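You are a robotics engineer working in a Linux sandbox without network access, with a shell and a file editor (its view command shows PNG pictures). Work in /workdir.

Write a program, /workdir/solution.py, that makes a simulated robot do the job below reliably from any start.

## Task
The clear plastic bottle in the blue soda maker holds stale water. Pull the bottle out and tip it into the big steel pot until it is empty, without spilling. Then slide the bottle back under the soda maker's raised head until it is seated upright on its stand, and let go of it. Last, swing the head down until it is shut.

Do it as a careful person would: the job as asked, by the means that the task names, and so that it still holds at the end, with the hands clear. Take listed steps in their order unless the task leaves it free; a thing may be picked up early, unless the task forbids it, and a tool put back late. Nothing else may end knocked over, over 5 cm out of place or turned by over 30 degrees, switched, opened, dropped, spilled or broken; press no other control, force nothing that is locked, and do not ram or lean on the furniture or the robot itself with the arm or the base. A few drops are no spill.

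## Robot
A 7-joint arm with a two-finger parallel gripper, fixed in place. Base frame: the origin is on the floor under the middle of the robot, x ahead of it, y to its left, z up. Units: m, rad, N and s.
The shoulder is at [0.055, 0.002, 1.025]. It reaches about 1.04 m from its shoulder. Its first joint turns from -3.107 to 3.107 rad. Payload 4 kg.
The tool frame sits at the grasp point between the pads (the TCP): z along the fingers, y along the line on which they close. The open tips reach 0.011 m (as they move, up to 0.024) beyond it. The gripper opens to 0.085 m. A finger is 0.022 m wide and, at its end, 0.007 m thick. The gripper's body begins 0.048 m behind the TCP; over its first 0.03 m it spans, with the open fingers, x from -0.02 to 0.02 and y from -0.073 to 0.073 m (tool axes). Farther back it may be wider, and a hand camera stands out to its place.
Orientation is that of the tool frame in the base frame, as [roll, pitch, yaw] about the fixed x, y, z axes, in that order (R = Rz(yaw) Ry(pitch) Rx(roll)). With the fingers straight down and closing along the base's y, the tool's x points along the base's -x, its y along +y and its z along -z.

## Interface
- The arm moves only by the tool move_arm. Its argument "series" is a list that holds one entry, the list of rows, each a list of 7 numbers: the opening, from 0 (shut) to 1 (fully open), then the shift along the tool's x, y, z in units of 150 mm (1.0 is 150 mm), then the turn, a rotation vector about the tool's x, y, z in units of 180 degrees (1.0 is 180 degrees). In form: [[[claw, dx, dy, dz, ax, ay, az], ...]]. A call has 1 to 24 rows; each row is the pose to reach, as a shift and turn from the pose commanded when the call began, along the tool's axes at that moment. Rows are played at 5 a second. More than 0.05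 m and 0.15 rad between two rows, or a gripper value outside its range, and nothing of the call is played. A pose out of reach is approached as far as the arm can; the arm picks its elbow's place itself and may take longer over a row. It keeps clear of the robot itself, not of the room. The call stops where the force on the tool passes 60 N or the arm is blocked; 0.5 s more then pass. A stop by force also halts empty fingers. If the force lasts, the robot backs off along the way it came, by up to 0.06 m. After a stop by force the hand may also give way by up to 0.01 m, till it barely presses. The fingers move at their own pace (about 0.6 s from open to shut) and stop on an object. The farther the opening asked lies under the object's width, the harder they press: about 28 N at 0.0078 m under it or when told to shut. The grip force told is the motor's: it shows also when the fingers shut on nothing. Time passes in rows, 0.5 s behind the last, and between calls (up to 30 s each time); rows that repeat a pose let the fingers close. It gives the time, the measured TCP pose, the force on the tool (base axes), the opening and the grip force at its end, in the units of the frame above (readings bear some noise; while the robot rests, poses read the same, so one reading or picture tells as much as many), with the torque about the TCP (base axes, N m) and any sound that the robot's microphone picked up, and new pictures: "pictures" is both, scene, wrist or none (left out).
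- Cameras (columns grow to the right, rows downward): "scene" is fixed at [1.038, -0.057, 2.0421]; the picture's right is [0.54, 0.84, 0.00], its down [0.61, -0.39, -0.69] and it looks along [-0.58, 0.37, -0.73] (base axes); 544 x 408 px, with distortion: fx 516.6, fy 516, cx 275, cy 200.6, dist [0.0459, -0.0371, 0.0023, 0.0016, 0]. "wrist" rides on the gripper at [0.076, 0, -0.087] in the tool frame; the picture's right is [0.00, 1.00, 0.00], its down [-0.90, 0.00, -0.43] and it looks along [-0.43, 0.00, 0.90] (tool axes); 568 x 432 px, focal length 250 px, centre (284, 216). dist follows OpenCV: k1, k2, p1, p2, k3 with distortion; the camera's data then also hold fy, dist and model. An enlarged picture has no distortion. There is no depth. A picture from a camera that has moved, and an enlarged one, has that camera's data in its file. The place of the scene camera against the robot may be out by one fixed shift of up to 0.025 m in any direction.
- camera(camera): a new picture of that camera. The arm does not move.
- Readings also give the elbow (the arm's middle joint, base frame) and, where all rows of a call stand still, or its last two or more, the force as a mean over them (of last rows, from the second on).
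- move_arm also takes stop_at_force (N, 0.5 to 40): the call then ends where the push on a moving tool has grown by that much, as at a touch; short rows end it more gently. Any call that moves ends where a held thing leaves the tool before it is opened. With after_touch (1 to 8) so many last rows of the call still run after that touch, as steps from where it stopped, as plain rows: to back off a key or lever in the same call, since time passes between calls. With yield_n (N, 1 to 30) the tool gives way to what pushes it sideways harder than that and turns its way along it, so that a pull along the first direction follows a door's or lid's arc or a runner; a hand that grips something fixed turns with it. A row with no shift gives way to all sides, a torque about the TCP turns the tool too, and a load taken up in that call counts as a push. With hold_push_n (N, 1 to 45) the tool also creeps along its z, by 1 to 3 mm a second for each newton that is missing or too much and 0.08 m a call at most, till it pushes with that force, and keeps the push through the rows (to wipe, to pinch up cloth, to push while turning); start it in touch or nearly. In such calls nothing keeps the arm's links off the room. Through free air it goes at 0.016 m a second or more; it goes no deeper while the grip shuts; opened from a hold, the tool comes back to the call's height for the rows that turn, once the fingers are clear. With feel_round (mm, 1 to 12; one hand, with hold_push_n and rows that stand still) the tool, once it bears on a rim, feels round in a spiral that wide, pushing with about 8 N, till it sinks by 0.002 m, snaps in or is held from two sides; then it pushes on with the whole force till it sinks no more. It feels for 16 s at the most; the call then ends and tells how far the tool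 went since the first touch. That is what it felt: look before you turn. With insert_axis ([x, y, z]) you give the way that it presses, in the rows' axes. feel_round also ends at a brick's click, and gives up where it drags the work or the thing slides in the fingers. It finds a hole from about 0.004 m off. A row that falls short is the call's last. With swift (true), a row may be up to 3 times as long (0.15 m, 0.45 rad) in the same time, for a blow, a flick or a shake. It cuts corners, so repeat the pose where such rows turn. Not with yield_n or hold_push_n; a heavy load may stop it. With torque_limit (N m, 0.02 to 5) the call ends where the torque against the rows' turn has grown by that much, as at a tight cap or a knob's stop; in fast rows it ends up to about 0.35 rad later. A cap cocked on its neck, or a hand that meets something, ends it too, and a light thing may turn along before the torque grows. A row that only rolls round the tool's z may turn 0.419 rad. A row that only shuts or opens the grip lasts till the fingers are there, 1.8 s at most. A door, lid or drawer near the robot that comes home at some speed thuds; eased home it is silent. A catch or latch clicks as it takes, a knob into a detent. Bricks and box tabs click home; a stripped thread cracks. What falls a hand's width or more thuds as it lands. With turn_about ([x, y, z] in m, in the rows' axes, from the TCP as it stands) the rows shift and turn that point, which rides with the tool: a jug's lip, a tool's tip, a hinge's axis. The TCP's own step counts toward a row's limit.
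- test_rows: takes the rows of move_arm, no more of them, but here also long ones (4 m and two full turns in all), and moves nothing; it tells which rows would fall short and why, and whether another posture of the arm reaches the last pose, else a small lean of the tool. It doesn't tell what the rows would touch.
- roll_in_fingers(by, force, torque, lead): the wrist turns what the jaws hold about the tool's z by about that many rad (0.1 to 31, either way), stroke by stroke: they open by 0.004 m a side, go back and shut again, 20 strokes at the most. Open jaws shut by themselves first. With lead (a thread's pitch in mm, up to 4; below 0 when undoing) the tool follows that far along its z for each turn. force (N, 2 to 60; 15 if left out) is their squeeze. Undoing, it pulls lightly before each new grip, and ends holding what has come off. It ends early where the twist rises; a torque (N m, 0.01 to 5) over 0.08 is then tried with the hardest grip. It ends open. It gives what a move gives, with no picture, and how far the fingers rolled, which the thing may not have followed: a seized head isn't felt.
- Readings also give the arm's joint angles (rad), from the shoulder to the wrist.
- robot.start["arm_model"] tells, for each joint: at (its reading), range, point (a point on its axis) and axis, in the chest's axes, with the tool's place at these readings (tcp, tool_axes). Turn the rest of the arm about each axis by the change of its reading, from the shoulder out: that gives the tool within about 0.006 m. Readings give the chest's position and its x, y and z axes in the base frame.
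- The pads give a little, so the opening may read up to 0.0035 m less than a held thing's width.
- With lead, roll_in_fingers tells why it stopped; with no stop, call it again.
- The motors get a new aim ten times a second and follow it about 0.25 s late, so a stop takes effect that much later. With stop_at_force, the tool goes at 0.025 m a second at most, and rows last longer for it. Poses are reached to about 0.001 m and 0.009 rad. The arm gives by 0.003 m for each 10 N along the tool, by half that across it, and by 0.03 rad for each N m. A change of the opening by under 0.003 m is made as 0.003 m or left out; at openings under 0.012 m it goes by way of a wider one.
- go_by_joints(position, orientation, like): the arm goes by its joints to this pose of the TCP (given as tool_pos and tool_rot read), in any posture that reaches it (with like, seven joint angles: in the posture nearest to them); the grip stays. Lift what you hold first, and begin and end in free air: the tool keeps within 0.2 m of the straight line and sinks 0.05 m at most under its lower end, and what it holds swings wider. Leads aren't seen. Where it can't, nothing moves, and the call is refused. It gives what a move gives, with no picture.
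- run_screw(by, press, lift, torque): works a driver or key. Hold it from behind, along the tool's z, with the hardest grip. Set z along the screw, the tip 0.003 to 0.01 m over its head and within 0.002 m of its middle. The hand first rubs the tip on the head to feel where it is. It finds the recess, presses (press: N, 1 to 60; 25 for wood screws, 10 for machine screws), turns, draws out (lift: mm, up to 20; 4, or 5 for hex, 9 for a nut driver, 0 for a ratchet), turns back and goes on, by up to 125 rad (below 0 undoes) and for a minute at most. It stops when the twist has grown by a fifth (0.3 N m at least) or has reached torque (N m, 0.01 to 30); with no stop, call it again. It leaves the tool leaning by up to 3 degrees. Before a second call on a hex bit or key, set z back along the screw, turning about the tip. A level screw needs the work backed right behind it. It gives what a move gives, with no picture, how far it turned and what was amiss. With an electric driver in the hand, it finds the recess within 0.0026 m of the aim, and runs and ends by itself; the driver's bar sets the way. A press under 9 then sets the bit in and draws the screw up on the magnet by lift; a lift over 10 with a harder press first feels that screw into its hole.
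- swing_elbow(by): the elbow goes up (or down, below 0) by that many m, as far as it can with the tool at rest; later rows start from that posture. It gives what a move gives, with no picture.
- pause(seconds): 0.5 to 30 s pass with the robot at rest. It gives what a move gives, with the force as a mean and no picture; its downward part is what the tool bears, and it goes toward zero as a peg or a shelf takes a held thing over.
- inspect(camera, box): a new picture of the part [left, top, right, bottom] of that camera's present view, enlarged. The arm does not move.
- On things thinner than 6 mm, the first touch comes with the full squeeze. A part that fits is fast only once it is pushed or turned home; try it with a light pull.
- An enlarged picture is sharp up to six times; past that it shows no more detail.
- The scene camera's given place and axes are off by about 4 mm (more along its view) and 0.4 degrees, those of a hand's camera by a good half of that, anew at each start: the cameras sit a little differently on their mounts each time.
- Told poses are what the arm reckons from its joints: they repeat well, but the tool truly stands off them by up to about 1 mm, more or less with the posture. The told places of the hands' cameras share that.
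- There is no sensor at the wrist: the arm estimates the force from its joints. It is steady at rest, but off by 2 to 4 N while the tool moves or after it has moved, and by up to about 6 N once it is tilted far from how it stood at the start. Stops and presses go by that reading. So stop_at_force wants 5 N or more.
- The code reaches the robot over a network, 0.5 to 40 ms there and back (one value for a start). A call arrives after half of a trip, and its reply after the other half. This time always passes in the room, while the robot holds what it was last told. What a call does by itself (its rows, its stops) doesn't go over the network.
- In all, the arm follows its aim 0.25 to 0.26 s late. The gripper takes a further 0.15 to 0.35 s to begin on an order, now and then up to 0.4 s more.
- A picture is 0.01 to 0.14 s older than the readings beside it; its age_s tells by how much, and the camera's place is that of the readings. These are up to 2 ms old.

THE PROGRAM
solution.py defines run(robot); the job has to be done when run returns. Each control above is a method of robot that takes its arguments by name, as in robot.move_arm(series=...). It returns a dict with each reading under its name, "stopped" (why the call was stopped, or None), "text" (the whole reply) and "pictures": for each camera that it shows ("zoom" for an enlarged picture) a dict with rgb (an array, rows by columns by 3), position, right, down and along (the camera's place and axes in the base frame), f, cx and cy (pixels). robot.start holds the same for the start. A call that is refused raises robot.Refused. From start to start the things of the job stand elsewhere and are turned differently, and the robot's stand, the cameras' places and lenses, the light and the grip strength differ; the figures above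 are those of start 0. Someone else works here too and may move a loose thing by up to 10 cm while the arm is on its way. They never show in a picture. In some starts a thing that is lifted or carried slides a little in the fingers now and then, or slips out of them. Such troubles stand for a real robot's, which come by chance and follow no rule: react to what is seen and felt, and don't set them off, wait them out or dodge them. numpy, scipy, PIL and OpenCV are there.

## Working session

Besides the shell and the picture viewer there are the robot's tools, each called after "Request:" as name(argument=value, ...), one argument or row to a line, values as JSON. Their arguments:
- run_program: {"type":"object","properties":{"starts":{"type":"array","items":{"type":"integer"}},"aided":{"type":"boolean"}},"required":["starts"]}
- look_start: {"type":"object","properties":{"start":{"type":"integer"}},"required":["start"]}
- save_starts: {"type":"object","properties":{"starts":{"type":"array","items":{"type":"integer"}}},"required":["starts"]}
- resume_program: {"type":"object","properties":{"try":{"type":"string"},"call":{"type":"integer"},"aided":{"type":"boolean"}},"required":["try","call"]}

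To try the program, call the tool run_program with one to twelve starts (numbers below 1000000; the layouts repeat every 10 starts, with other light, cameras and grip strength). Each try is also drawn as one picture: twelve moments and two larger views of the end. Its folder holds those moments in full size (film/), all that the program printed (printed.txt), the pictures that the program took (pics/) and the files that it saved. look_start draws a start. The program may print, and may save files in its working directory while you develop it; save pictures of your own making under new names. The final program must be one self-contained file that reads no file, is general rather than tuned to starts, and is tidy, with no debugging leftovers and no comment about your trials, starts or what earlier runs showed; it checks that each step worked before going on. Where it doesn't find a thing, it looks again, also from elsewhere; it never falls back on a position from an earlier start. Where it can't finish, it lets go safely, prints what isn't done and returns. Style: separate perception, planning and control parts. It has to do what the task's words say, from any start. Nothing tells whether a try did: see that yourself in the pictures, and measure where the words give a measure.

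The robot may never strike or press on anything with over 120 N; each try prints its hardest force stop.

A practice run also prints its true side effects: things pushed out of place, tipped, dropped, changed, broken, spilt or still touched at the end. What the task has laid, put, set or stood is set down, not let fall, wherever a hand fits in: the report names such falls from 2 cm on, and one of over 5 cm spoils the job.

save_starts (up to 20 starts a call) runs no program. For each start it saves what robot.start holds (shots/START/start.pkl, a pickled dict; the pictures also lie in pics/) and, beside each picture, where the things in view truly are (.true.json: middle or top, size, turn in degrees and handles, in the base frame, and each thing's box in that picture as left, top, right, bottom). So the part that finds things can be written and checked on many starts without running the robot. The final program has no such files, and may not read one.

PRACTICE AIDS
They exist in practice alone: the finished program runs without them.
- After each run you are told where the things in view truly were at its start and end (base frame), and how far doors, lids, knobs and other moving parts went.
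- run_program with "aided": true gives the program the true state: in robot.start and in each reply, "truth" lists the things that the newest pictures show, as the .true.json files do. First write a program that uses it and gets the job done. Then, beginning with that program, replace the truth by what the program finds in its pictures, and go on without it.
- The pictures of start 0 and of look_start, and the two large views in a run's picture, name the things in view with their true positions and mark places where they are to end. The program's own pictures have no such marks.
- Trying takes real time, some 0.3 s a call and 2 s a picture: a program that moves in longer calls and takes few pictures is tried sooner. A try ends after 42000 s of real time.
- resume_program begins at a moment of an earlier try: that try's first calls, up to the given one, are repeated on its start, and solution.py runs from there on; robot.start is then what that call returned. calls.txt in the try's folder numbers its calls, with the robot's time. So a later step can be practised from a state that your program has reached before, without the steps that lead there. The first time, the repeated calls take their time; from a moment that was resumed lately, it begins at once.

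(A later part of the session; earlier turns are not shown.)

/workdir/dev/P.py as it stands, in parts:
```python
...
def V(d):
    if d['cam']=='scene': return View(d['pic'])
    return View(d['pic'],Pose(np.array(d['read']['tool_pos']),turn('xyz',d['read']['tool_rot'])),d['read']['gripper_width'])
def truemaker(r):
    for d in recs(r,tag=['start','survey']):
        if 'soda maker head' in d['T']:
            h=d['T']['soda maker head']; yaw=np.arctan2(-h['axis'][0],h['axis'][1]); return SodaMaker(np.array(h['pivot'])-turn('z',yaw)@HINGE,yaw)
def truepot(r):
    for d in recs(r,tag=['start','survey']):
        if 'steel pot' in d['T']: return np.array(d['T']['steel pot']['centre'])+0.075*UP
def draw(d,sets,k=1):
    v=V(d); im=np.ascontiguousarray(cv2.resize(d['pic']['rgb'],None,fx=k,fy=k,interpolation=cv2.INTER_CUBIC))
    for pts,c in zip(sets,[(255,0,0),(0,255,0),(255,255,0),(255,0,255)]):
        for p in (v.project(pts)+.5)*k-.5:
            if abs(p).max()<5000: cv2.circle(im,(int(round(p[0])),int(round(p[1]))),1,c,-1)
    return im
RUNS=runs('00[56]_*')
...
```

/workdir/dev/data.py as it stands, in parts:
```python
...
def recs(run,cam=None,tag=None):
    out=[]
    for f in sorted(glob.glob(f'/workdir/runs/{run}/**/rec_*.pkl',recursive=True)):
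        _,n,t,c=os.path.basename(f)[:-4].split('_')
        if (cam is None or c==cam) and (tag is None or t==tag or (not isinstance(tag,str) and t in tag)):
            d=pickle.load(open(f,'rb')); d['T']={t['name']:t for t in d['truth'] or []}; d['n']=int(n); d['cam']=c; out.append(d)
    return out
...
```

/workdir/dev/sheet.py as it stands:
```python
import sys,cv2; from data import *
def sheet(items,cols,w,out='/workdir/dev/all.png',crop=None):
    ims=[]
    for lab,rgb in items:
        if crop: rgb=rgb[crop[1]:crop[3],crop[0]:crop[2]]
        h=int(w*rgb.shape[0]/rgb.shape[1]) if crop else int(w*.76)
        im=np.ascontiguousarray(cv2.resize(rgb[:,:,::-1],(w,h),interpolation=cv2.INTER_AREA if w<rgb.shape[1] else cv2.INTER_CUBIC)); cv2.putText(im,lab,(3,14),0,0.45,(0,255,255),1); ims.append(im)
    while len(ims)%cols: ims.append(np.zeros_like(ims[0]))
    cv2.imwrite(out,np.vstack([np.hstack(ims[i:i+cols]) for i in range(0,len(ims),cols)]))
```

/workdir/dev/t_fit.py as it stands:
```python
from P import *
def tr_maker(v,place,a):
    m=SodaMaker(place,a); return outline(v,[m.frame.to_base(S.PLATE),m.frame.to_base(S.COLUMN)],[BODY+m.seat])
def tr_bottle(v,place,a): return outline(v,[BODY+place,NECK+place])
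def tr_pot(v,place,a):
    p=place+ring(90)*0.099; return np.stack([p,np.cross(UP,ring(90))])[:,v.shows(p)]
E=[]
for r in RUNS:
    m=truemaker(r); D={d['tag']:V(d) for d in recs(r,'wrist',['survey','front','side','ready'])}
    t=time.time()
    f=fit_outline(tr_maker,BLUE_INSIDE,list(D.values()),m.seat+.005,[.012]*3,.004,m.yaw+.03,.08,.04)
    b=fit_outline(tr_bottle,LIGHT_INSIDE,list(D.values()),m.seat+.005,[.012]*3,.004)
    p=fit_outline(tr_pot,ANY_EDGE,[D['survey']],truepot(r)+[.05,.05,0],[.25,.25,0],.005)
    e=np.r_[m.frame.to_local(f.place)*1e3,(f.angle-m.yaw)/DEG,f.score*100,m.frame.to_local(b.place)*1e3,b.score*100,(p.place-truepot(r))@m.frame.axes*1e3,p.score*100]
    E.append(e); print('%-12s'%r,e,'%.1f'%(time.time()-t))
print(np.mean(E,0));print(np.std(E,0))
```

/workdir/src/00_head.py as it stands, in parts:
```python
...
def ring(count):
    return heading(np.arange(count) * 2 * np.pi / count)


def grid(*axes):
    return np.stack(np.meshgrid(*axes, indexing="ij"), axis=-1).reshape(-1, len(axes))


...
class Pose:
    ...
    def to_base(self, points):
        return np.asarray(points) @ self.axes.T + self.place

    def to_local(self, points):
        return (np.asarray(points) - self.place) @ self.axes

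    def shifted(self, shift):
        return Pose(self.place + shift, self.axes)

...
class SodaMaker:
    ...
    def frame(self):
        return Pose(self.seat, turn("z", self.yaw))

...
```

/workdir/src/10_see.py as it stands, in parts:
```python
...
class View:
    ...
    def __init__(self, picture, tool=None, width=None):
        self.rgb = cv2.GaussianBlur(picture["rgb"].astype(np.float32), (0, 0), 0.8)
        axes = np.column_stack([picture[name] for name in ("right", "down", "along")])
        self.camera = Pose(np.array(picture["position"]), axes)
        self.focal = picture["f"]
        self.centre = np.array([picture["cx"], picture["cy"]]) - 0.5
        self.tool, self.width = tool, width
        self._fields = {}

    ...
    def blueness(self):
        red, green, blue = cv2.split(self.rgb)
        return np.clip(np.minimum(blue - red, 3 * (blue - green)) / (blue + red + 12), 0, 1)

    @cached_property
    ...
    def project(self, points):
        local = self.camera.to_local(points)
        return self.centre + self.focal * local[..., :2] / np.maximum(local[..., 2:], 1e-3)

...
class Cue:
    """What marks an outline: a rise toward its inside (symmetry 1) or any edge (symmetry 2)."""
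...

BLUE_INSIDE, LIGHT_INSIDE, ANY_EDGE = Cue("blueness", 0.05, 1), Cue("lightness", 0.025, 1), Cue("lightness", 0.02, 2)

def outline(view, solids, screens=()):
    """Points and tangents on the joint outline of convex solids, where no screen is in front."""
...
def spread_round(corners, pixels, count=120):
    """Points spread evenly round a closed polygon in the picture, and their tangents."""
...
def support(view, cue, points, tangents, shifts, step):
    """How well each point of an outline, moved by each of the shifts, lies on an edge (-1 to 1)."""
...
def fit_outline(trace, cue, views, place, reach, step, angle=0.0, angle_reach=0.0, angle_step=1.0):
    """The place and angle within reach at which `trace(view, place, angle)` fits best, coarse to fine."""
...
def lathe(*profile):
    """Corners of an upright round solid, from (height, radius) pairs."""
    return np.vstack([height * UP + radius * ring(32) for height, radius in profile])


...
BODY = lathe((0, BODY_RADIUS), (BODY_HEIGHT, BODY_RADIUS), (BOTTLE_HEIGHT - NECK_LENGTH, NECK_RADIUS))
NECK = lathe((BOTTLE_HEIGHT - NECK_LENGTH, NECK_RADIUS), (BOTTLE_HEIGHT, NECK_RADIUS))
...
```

View /workdir/dev/all.png

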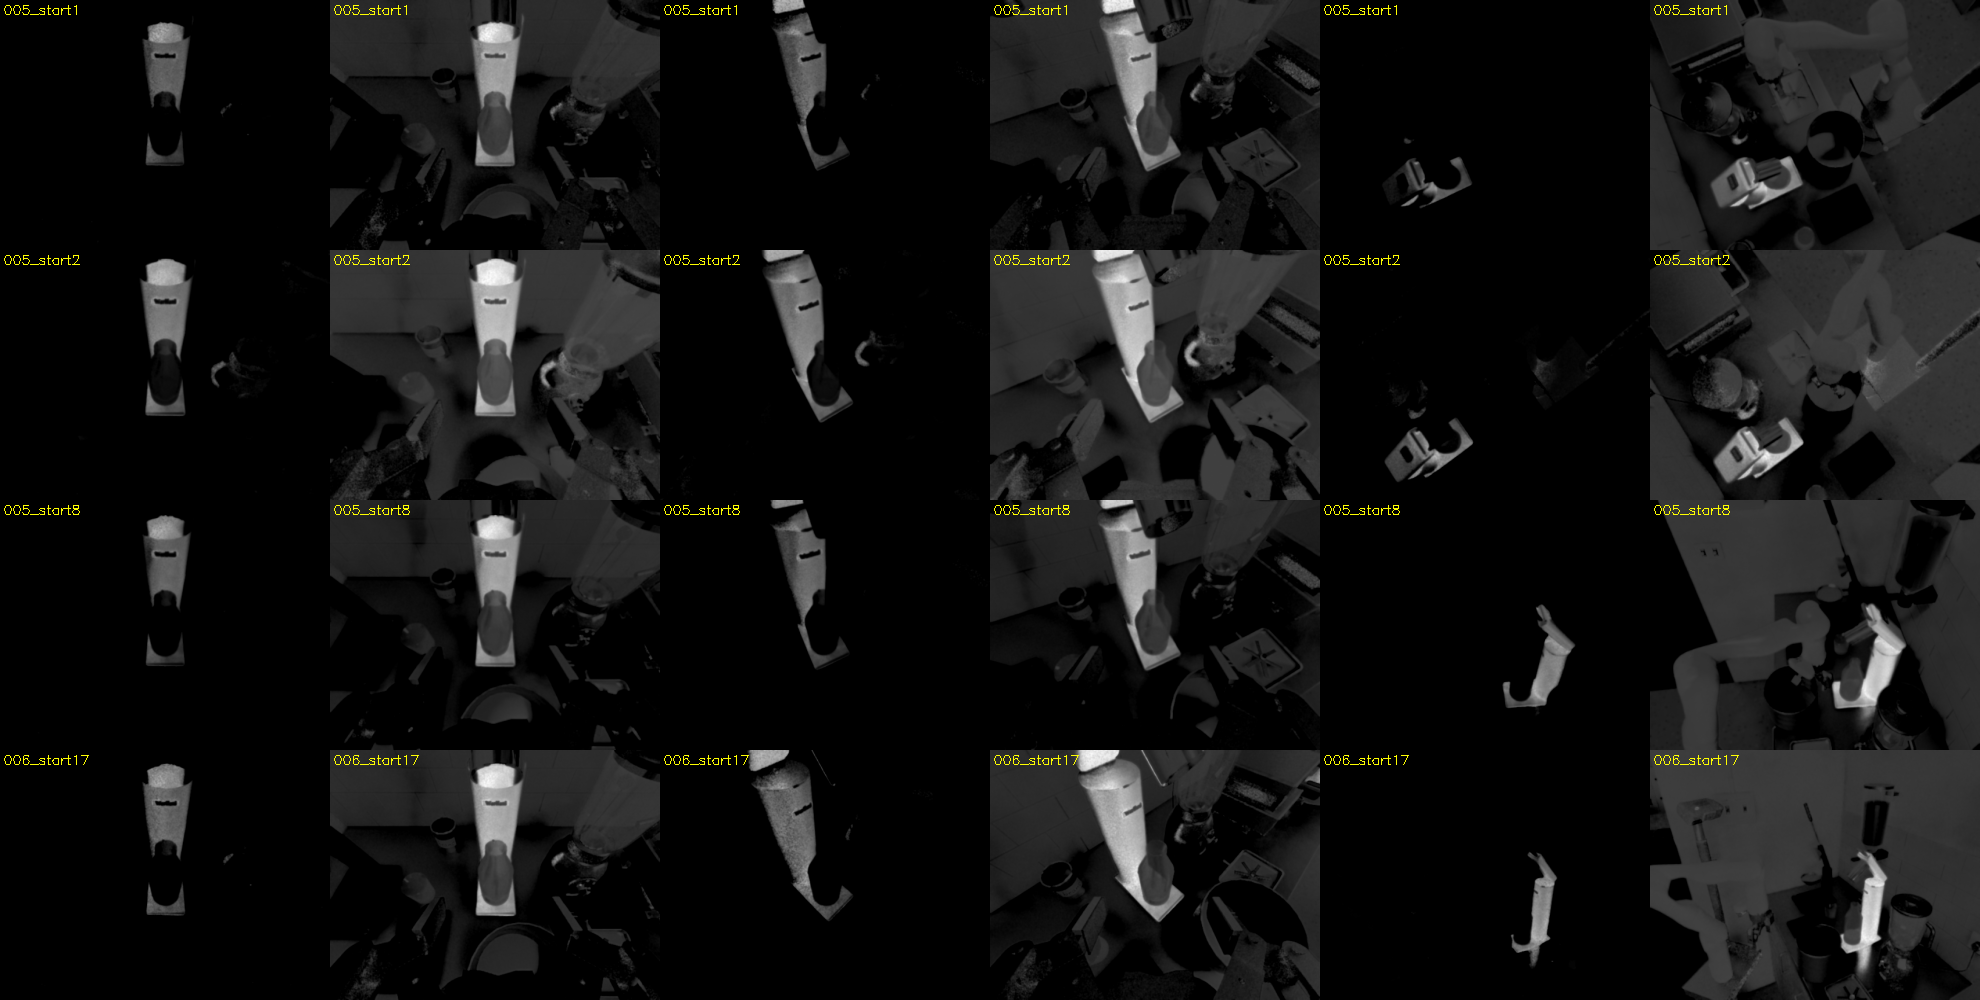

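```bash
cd /workdir; python - <<'EOF'
s=open('src/10_see.py').read()
s=s.replace("""        self.rgb = cv2.GaussianBlur(picture["rgb"].astype(np.float32), (0, 0), 0.8)
""","""        rgb = cv2.GaussianBlur(picture["rgb"].astype(np.float32), (0, 0), 0.8)
        lit = rgb[::4, ::4][rgb[::4, ::4, 1] >= np.percentile(rgb[::4, ::4, 1], 70)] + 1
        self.rgb = rgb / np.median(lit / lit[:, 1:2], axis=0)
""")
s=s.replace("""        red, green, blue = cv2.split(self.rgb)
        return np.clip(np.minimum(blue - red, 3 * (blue - green)) / (blue + red + 12), 0, 1)
""","""        return self.rgb[..., 2] - self.rgb[..., 0]

    @cached_property
    def is_blue(self):
        red, green, blue = cv2.split(self.rgb)
        return ((blue > 1.35 * red + 8) & (blue > 1.1 * green)).astype(np.float32)
""")
s=s.replace('Cue("blueness", 0.05, 1)','Cue("blueness", 15.0, 1)')
open('src/10_see.py','w').write(s)
EOF
cd dev; python t_fit.py; cat > t_cal.py <<'EOF'
from P import *
from scipy.optimize import minimize
data=[]
def tr_bottle(v,place,a): return outline(v,[BODY+place,NECK+place])
for r in RUNS:
    m=truemaker(r); vs=[V(d) for d in recs(r,'wrist',['survey','front','side','ready'])]
    b=fit_outline(tr_bottle,LIGHT_INSIDE,vs,m.seat,[.012]*3,.004)
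    data.append((SodaMaker(b.place,m.yaw),vs))
def cost(p):
    x0,x1,w,t,cx,cr,ch=p*1e-3
    PL=grid((x0,x1),(-w,w),(-t,0)); CO=lathe((0,cr),(ch,cr))+[cx,0,0]; s=[]
    for m,vs in data:
        for v in vs:
            P,T=outline(v,[m.frame.to_base(PL),m.frame.to_base(CO)],[BODY+m.seat]); s.append(support(v,BLUE_INSIDE,P,T,np.zeros((1,3)),.003).mean())
    return -np.mean(s)
p=np.array([-70,155,60,15,102,48,315.])
for it in range(2):
  for k in range(7):
    ds=np.arange(-4,4.1,1); c=[cost(p+np.eye(7)[k]*d) for d in ds]; p[k]+=ds[np.argmin(c)]; print(k,p,np.array(c)*-100)
EOF
python t_cal.py
```

```text
005_start0   [ 2.1 -0.7 -1.5  0.3 40.9  0.4 -0.4  0.5 84.5  1.8  0.9  0.  77.7] 0.4
005_start1   [ 2.5 -2.  -6.5 -0.3 42.2 -1.5 -1.  -2.  82.1 -0.9  1.9  0.  58.6] 0.3
005_start2   [ 1.  -2.  -8.5 -0.  41.4 -1.5 -2.   1.  84.  -0.3  1.3  0.  71.7] 0.3
005_start3   [ 3.  -1.5  3.5 -0.  43.4  0.5 -1.   5.  85.7  5.9 -1.6  0.  77.5] 0.3
005_start4   [-1.1 -1.1 -4.  -0.6 44.  -2.5 -1.1 -1.5 87.8 -1.3  3.1  0.  74. ] 0.3
005_start5   [ 0.5  0.5  1.5  0.3 48.6 -2.   1.   3.  87.8  0.3  3.4  0.  71.8] 0.3
005_start6   [ 1.5 -1.  -4.5 -0.3 42.7 -3.  -1.   7.  78.9  0.6  1.9  0.  74.8] 0.3
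005_start7   [ 1.1  1.1 -3.  -0.3 43.  -0.   0.7 -1.5 86.8 -0.2  3.3  0.  76.2] 0.3
005_start8   [ 2.1 -0.7 -2.5 -0.3 39.1 -0.4 -0.4  0.5 86.4  2.4  0.7  0.  68.8] 0.3
005_start19  [ 1.8 -1.8 -2.  -0.3 42.1 -1.8 -1.1  1.5 84.   2.4  0.2  0.  74.5] 0.3
006_start2   [ 1.5 -2.  -8.5 -0.3 41.  -1.  -2.   1.  82.8  1.9  0.3  0.  71.8] 0.3
006_start10  [-1.4 -1.4 -4.5 -1.1 36.3 -4.2 -2.1 -0.5 80.  -1.1  2.4  0.  72.4] 0.3
006_start11  [ 2.  -2.  -4.5 -0.  41.5  0.  -1.5 -1.5 86.1  4.1 -0.3  0.  69.5] 0.3
006_start12  [ 0.5  3.5  1.  -0.3 47.9 -0.5  3.   1.5 83.8 -4.7  2.2  0.  74.4] 0.3
006_start13  [ 3.  -0.5 -0.5 -0.  42.3  0.5  0.   1.5 86.5  5.3 -0.3  0.  77.7] 0.3
006_start14  [ 1.1 -3.2 -2.5  0.  43.6 -0.4 -2.5  0.  85.1  1.1 -0.2  0.  73.5] 0.3
006_start15  [ 0.  -1.5 -2.  -0.6 41.2 -1.  -2.  -1.5 81.8  1.2 -0.6  0.  71.2] 0.3
006_start16  [  3.   -2.5 -12.   -0.6  42.9  -0.5  -2.5   0.   85.8   0.   -0.3   0.   73.9] 0.3
006_start17  [ 1.4 -3.5 -7.5 -0.6 39.6 -0.4 -3.2 -2.5 85.4 -1.1 -0.2  0.  73.8] 0.3
006_start18  [-0.7 -0.7 -5.  -0.3 43.7 -2.1 -0.7 -2.5 86.2  1.1 -0.7  0.  63.2] 0.3
[ 1.2 -1.2 -3.7 -0.3 42.4 -1.1 -1.   0.4 84.6  0.9  0.9  0.  72.4]
[1.3 1.5 3.6 0.3 2.7 1.2 1.4 2.4 2.4 2.4 1.4 0.  4.6]
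0 [-68. 155.  60.  15. 102.  48. 315.] [35.3 36.4 37.6 38.7 39.6 40.  40.  39.6 38.9]
1 [-68. 151.  60.  15. 102.  48. 315.] [40.3 40.2 40.2 40.1 40.  40.  39.9 39.8 39.7]
2 [-68. 151.  59.  15. 102.  48. 315.] [38.1 40.  41.2 41.2 40.3 38.6 36.  33.1 30.3]
3 [-68. 151.  59.  16. 102.  48. 315.] [40.9 41.  41.1 41.2 41.2 41.3 41.3 41.2 41.1]
4 [-68. 151.  59.  16. 104.  48. 315.] [38.5 39.3 40.1 40.8 41.3 41.5 41.6 41.4 41. ]
5 [-68. 151.  59.  16. 104.  48. 315.] [33.5 36.  38.7 40.8 41.6 41.  39.  36.4 33.4]
6 [-68. 151.  59.  16. 104.  48. 314.] [40.7 41.1 41.5 41.8 41.6 41.2 41.1 41.3 41.5]
0 [-68. 151.  59.  16. 104.  48. 314.] [39.1 40.2 41.1 41.6 41.8 41.4 40.8 39.9 39. ]
1 [-68. 147.  59.  16. 104.  48. 314.] [42.1 42.  41.9 41.8 41.8 41.6 41.6 41.5 41.4]
2 [-68. 147.  59.  16. 104.  48. 314.] [36.6 39.  41.  42.  42.1 41.2 39.3 36.8 34. ]
3 [-68. 147.  59.  16. 104.  48. 314.] [41.8 41.9 42.  42.1 42.1 42.1 42.  41.9 41.8]
4 [-68. 147.  59.  16. 104.  48. 314.] [40.7 41.3 41.8 42.1 42.1 41.9 41.4 40.8 40.1]
5 [-68. 147.  59.  16. 104.  48. 314.] [33.6 36.3 39.1 41.3 42.1 41.5 39.7 37.  34. ]
6 [-68. 147.  59.  16. 104.  48. 314.] [40.6 41.  41.5 41.9 42.1 41.9 41.6 41.5 41.6]
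```

```bash
cd /workdir/dev; python -c "
from P import *
it=[]
for r,t in [('005_start6','front'),('006_start17','survey'),('005_start1','survey'),('005_start3','start')]:
    d=recs(r,'wrist',t)[0]; v=V(d); w=v.width/2
    sets=[]
    for s in(-1,1):
        c=np.array([[.011,s*w,.011],[.011,s*(w+.007),.011],[.011,s*(w+.007),-.0265],[.011,s*w,-.0265]]); c=v.tool.to_base(c)
        sets.append(spread_round(c,v.project(c),60)[0])
        c=np.array([[-.011,s*w,.011],[-.011,s*w,-.0265]]); c=v.tool.to_base(c)
        sets.append(spread_round(c,v.project(c),40)[0])
    it.append((r+' %.4f'%v.width,draw(d,sets,3)))
sheet(it,2,1000,crop=(300,720,1400,1296))
"
```

```text
(no output)
```

View /workdir/dev/all.png

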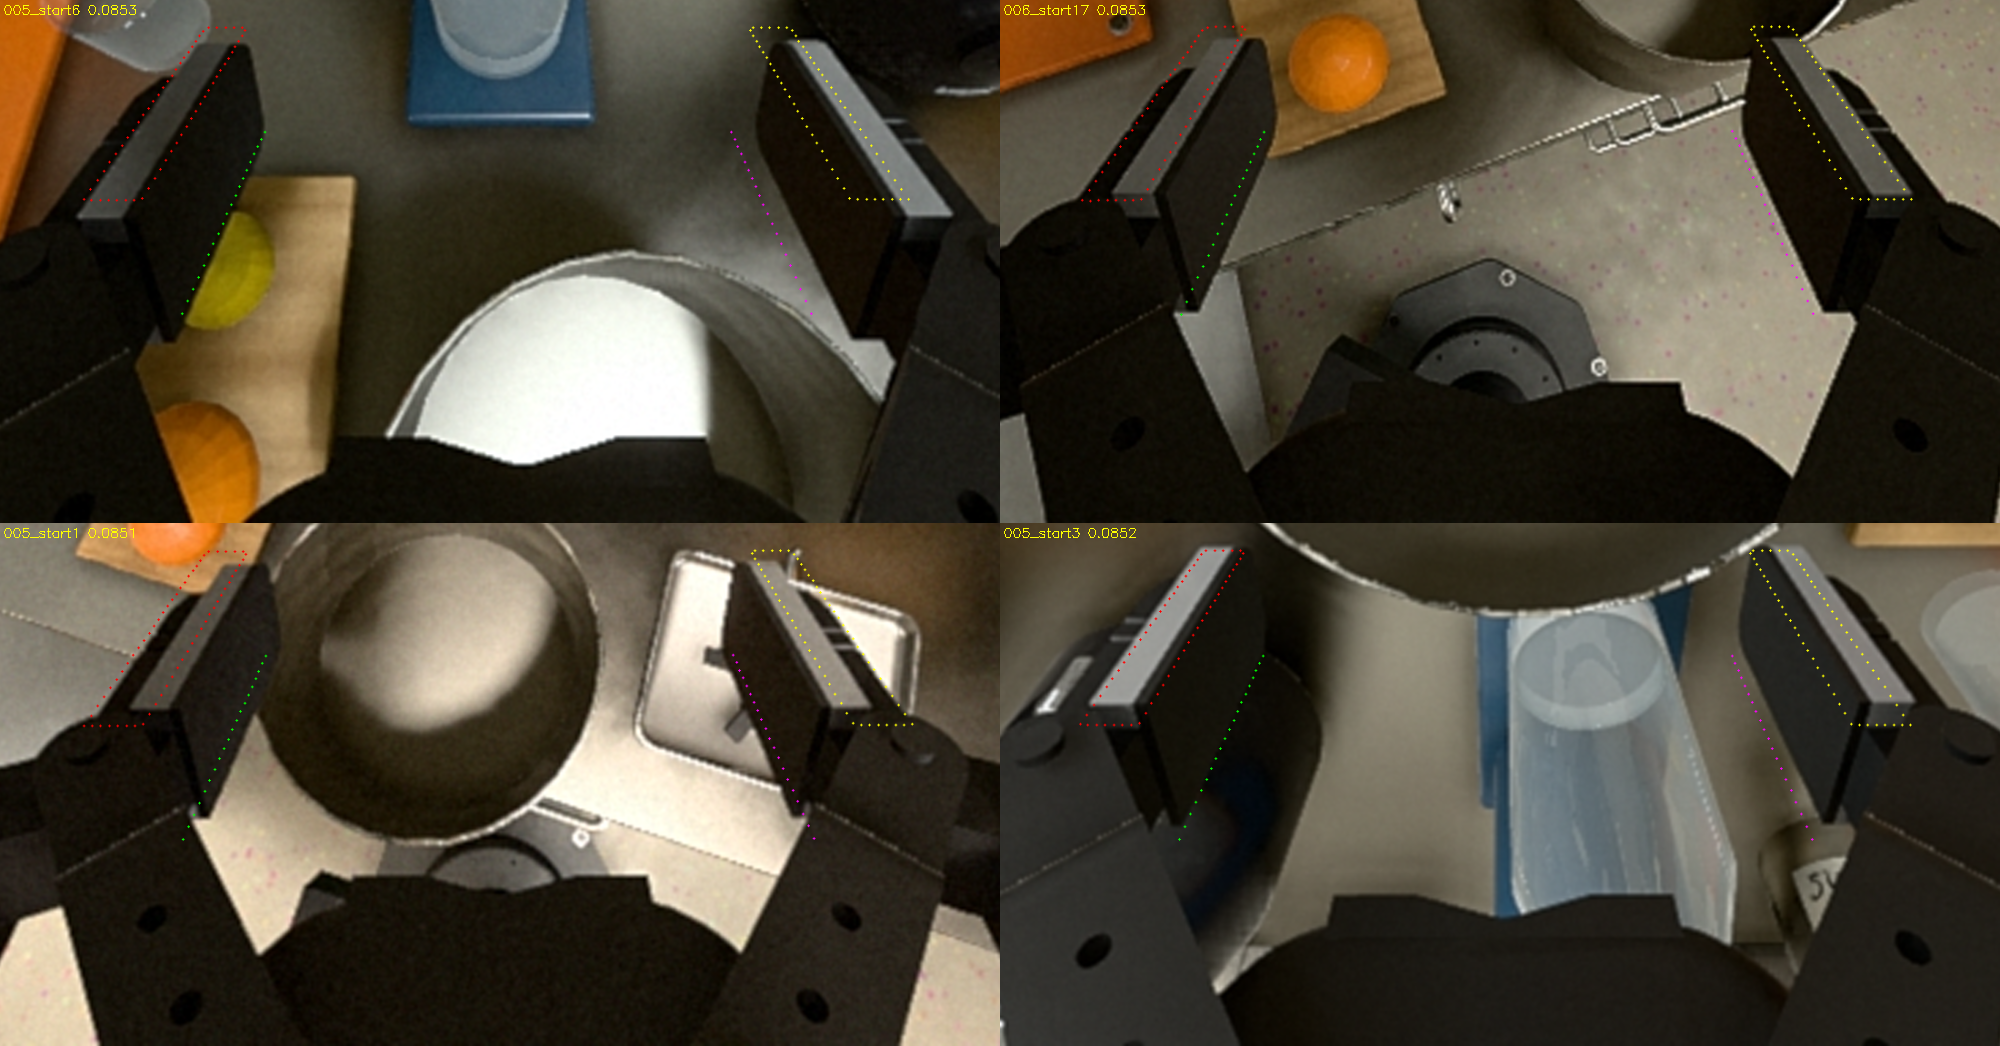

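```bash
cd /workdir; sed -i 's/Cue("blueness", 15.0, 1)/Cue("blueness", 8.0, 1)/' src/10_see.py; cd dev; cat > t_cam.py <<'EOF'
from P import *
def tr_bottle(v,place,a): return outline(v,[BODY+place,NECK+place])
def strips(p): 
    y0,y1,z0,z1=p*1e-3
    return [grid([.011],(s*y0,s*y1),(z0,z1)) for s in(-1,1)]
data=[]
for r in RUNS:
    m=truemaker(r); ds=recs(r,'wrist',['survey','front','side','ready']); vs=[V(d) for d in ds]; ts=[V(d) for d in recs(r,'wrist',['start','survey'])]
    for v in ts: v.camera=Pose(v.tool.to_local(v.camera.place),v.tool.axes.T@v.camera.axes); v.tool=None
    data.append((r,m,vs,ts))
p=np.array([44,50,-26.5,10])
for it in range(3):
    F=[fit_outline(lambda v,pl,a:outline(v,[s+pl for s in strips(p)]),LIGHT_INSIDE,ts,np.zeros(3),[.008]*3,.001) for r,m,vs,ts in data]
    mean=np.mean([f.place for f in F],0); print('mean',mean*1e3)
    def cost(p): return -np.mean([support(v,LIGHT_INSIDE,*outline(v,[s+f.place for s in strips(p)]),np.zeros((1,3)),.0005).mean() for f,(r,m,vs,ts) in zip(F,data) for v in ts])
    for k in range(4):
        ds=np.arange(-1,1.1,.2); c=[cost(p+np.eye(4)[k]*d) for d in ds]; p[k]+=ds[np.argmin(c)]
    print(p,cost(p))
E=[]
for f,(r,m,vs,ts) in zip(F,data):
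    b0=fit_outline(tr_bottle,LIGHT_INSIDE,vs,m.seat,[.012]*3,.004)
    for v in vs: v.camera=v.camera.shifted(-v.tool.axes@f.place)
    b=fit_outline(tr_bottle,LIGHT_INSIDE,vs,m.seat,[.012]*3,.004)
    E.append(np.r_[f.place*1e3,f.score*100,m.frame.to_local(b0.place)*1e3,b0.score*100,m.frame.to_local(b.place)*1e3,b.score*100]); print('%-12s'%r,E[-1])
print(np.mean(E,0));print(np.std(E,0))
EOF
python t_cam.py
```

```text
mean [-1.2  1.   0.5]
[ 44.4  49.8 -26.3   9. ] -0.8488822482830851
mean [-1.1  1.   0.6]
[ 44.4  49.8 -26.3   8.6] -0.8521543630038655
mean [-1.2  1.   0.6]
[ 44.6  49.8 -26.3   8.4] -0.8527332883805216
005_start0   [-2.5  0.5  1.  77.9  0.4 -0.4  0.5 84.5  0.7  0.   3.  84.5]
005_start1   [-5.5  0.5  8.  83.2 -1.5 -1.  -2.  82.1 -1.  -1.   1.5 83.2]
005_start2   [-0.5  1.5 -2.  86.1 -1.5 -2.   1.  84.  -1.  -0.5  2.  85.4]
005_start3   [ 2.   1.   1.  84.1  0.5 -1.   5.  85.7  0.   0.   3.  86.6]
005_start4   [-2.   0.5  2.  75.  -2.5 -1.1 -1.5 87.8 -2.1 -0.7  0.5 87.2]
005_start5   [ 1.   1.  -2.  84.8 -2.   1.   3.  87.8 -1.5  2.   2.  89.5]
005_start6   [ 2.   2.5 -4.5 89.4 -3.  -1.   7.  78.9 -1.   1.   3.  85.4]
005_start7   [-2.5 -0.5  0.  79.1 -0.   0.7 -1.5 86.8 -0.4  0.4  2.  87.1]
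005_start8   [-1.5  0.   3.  92.8 -0.4 -0.4  0.5 86.4 -0.4 -0.4  1.5 85.7]
005_start19  [-1.5  1.5  2.5 89.9 -1.8 -1.1  1.5 84.  -1.4  0.7  3.  83.4]
006_start2   [-0.5  1.5 -2.  86.  -1.  -2.   1.  82.8 -0.5 -0.5  2.  84.5]
006_start10  [-1.5  0.5  1.5 80.1 -4.2 -2.1 -0.5 80.  -4.2 -1.4  1.5 80. ]
006_start11  [-2.   2.   3.  84.1  0.  -1.5 -1.5 86.1  0.   0.5  0.5 85.1]
006_start12  [ 0.5 -1.5 -3.5 83.1 -0.5  3.   1.5 83.8 -0.5  1.5  1.5 84.6]
006_start13  [-1.   0.   0.  83.3  0.5  0.   1.5 86.5  0.5  0.   3.  86. ]
006_start14  [ 0.   2.5  0.5 75.  -0.4 -2.5  0.  85.1  0.4 -0.4  0.  86.2]
006_start15  [-2.5  2.  -1.  76.4 -1.  -2.  -1.5 81.8  0.   0.   1.5 85.5]
006_start16  [-1.5  2.   1.  87.5 -0.5 -2.5  0.  85.8  0.  -0.5  1.5 85.9]
006_start17  [-1.5  2.   2.  78.5 -0.4 -3.2 -2.5 85.4  0.7 -1.4 -1.5 85.1]
006_start18  [-2.5  1.   2.  93.5 -2.1 -0.7 -2.5 86.2 -2.5  0.4  0.  86.4]
[-1.2  1.   0.6 83.5 -1.1 -1.   0.4 84.6 -0.7 -0.   1.6 85.4]
[1.7 1.  2.7 5.4 1.2 1.4 2.4 2.4 1.2 0.9 1.2 1.8]
```

```bash
cd /workdir/dev; python -c "
from P import *
it=[]
for r in ['005_start0','005_start5','006_start16','006_start17']:
    p=truepot(r)+ring(60)*.1
    for d in recs(r,'wrist',['t60','t80','t140','head','shut']): it.append((r+d['tag'],draw(d,[p] if d['tag'][0]=='t' else [])))
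sheet(it,5,400)
"
```

```text
(no output)
```

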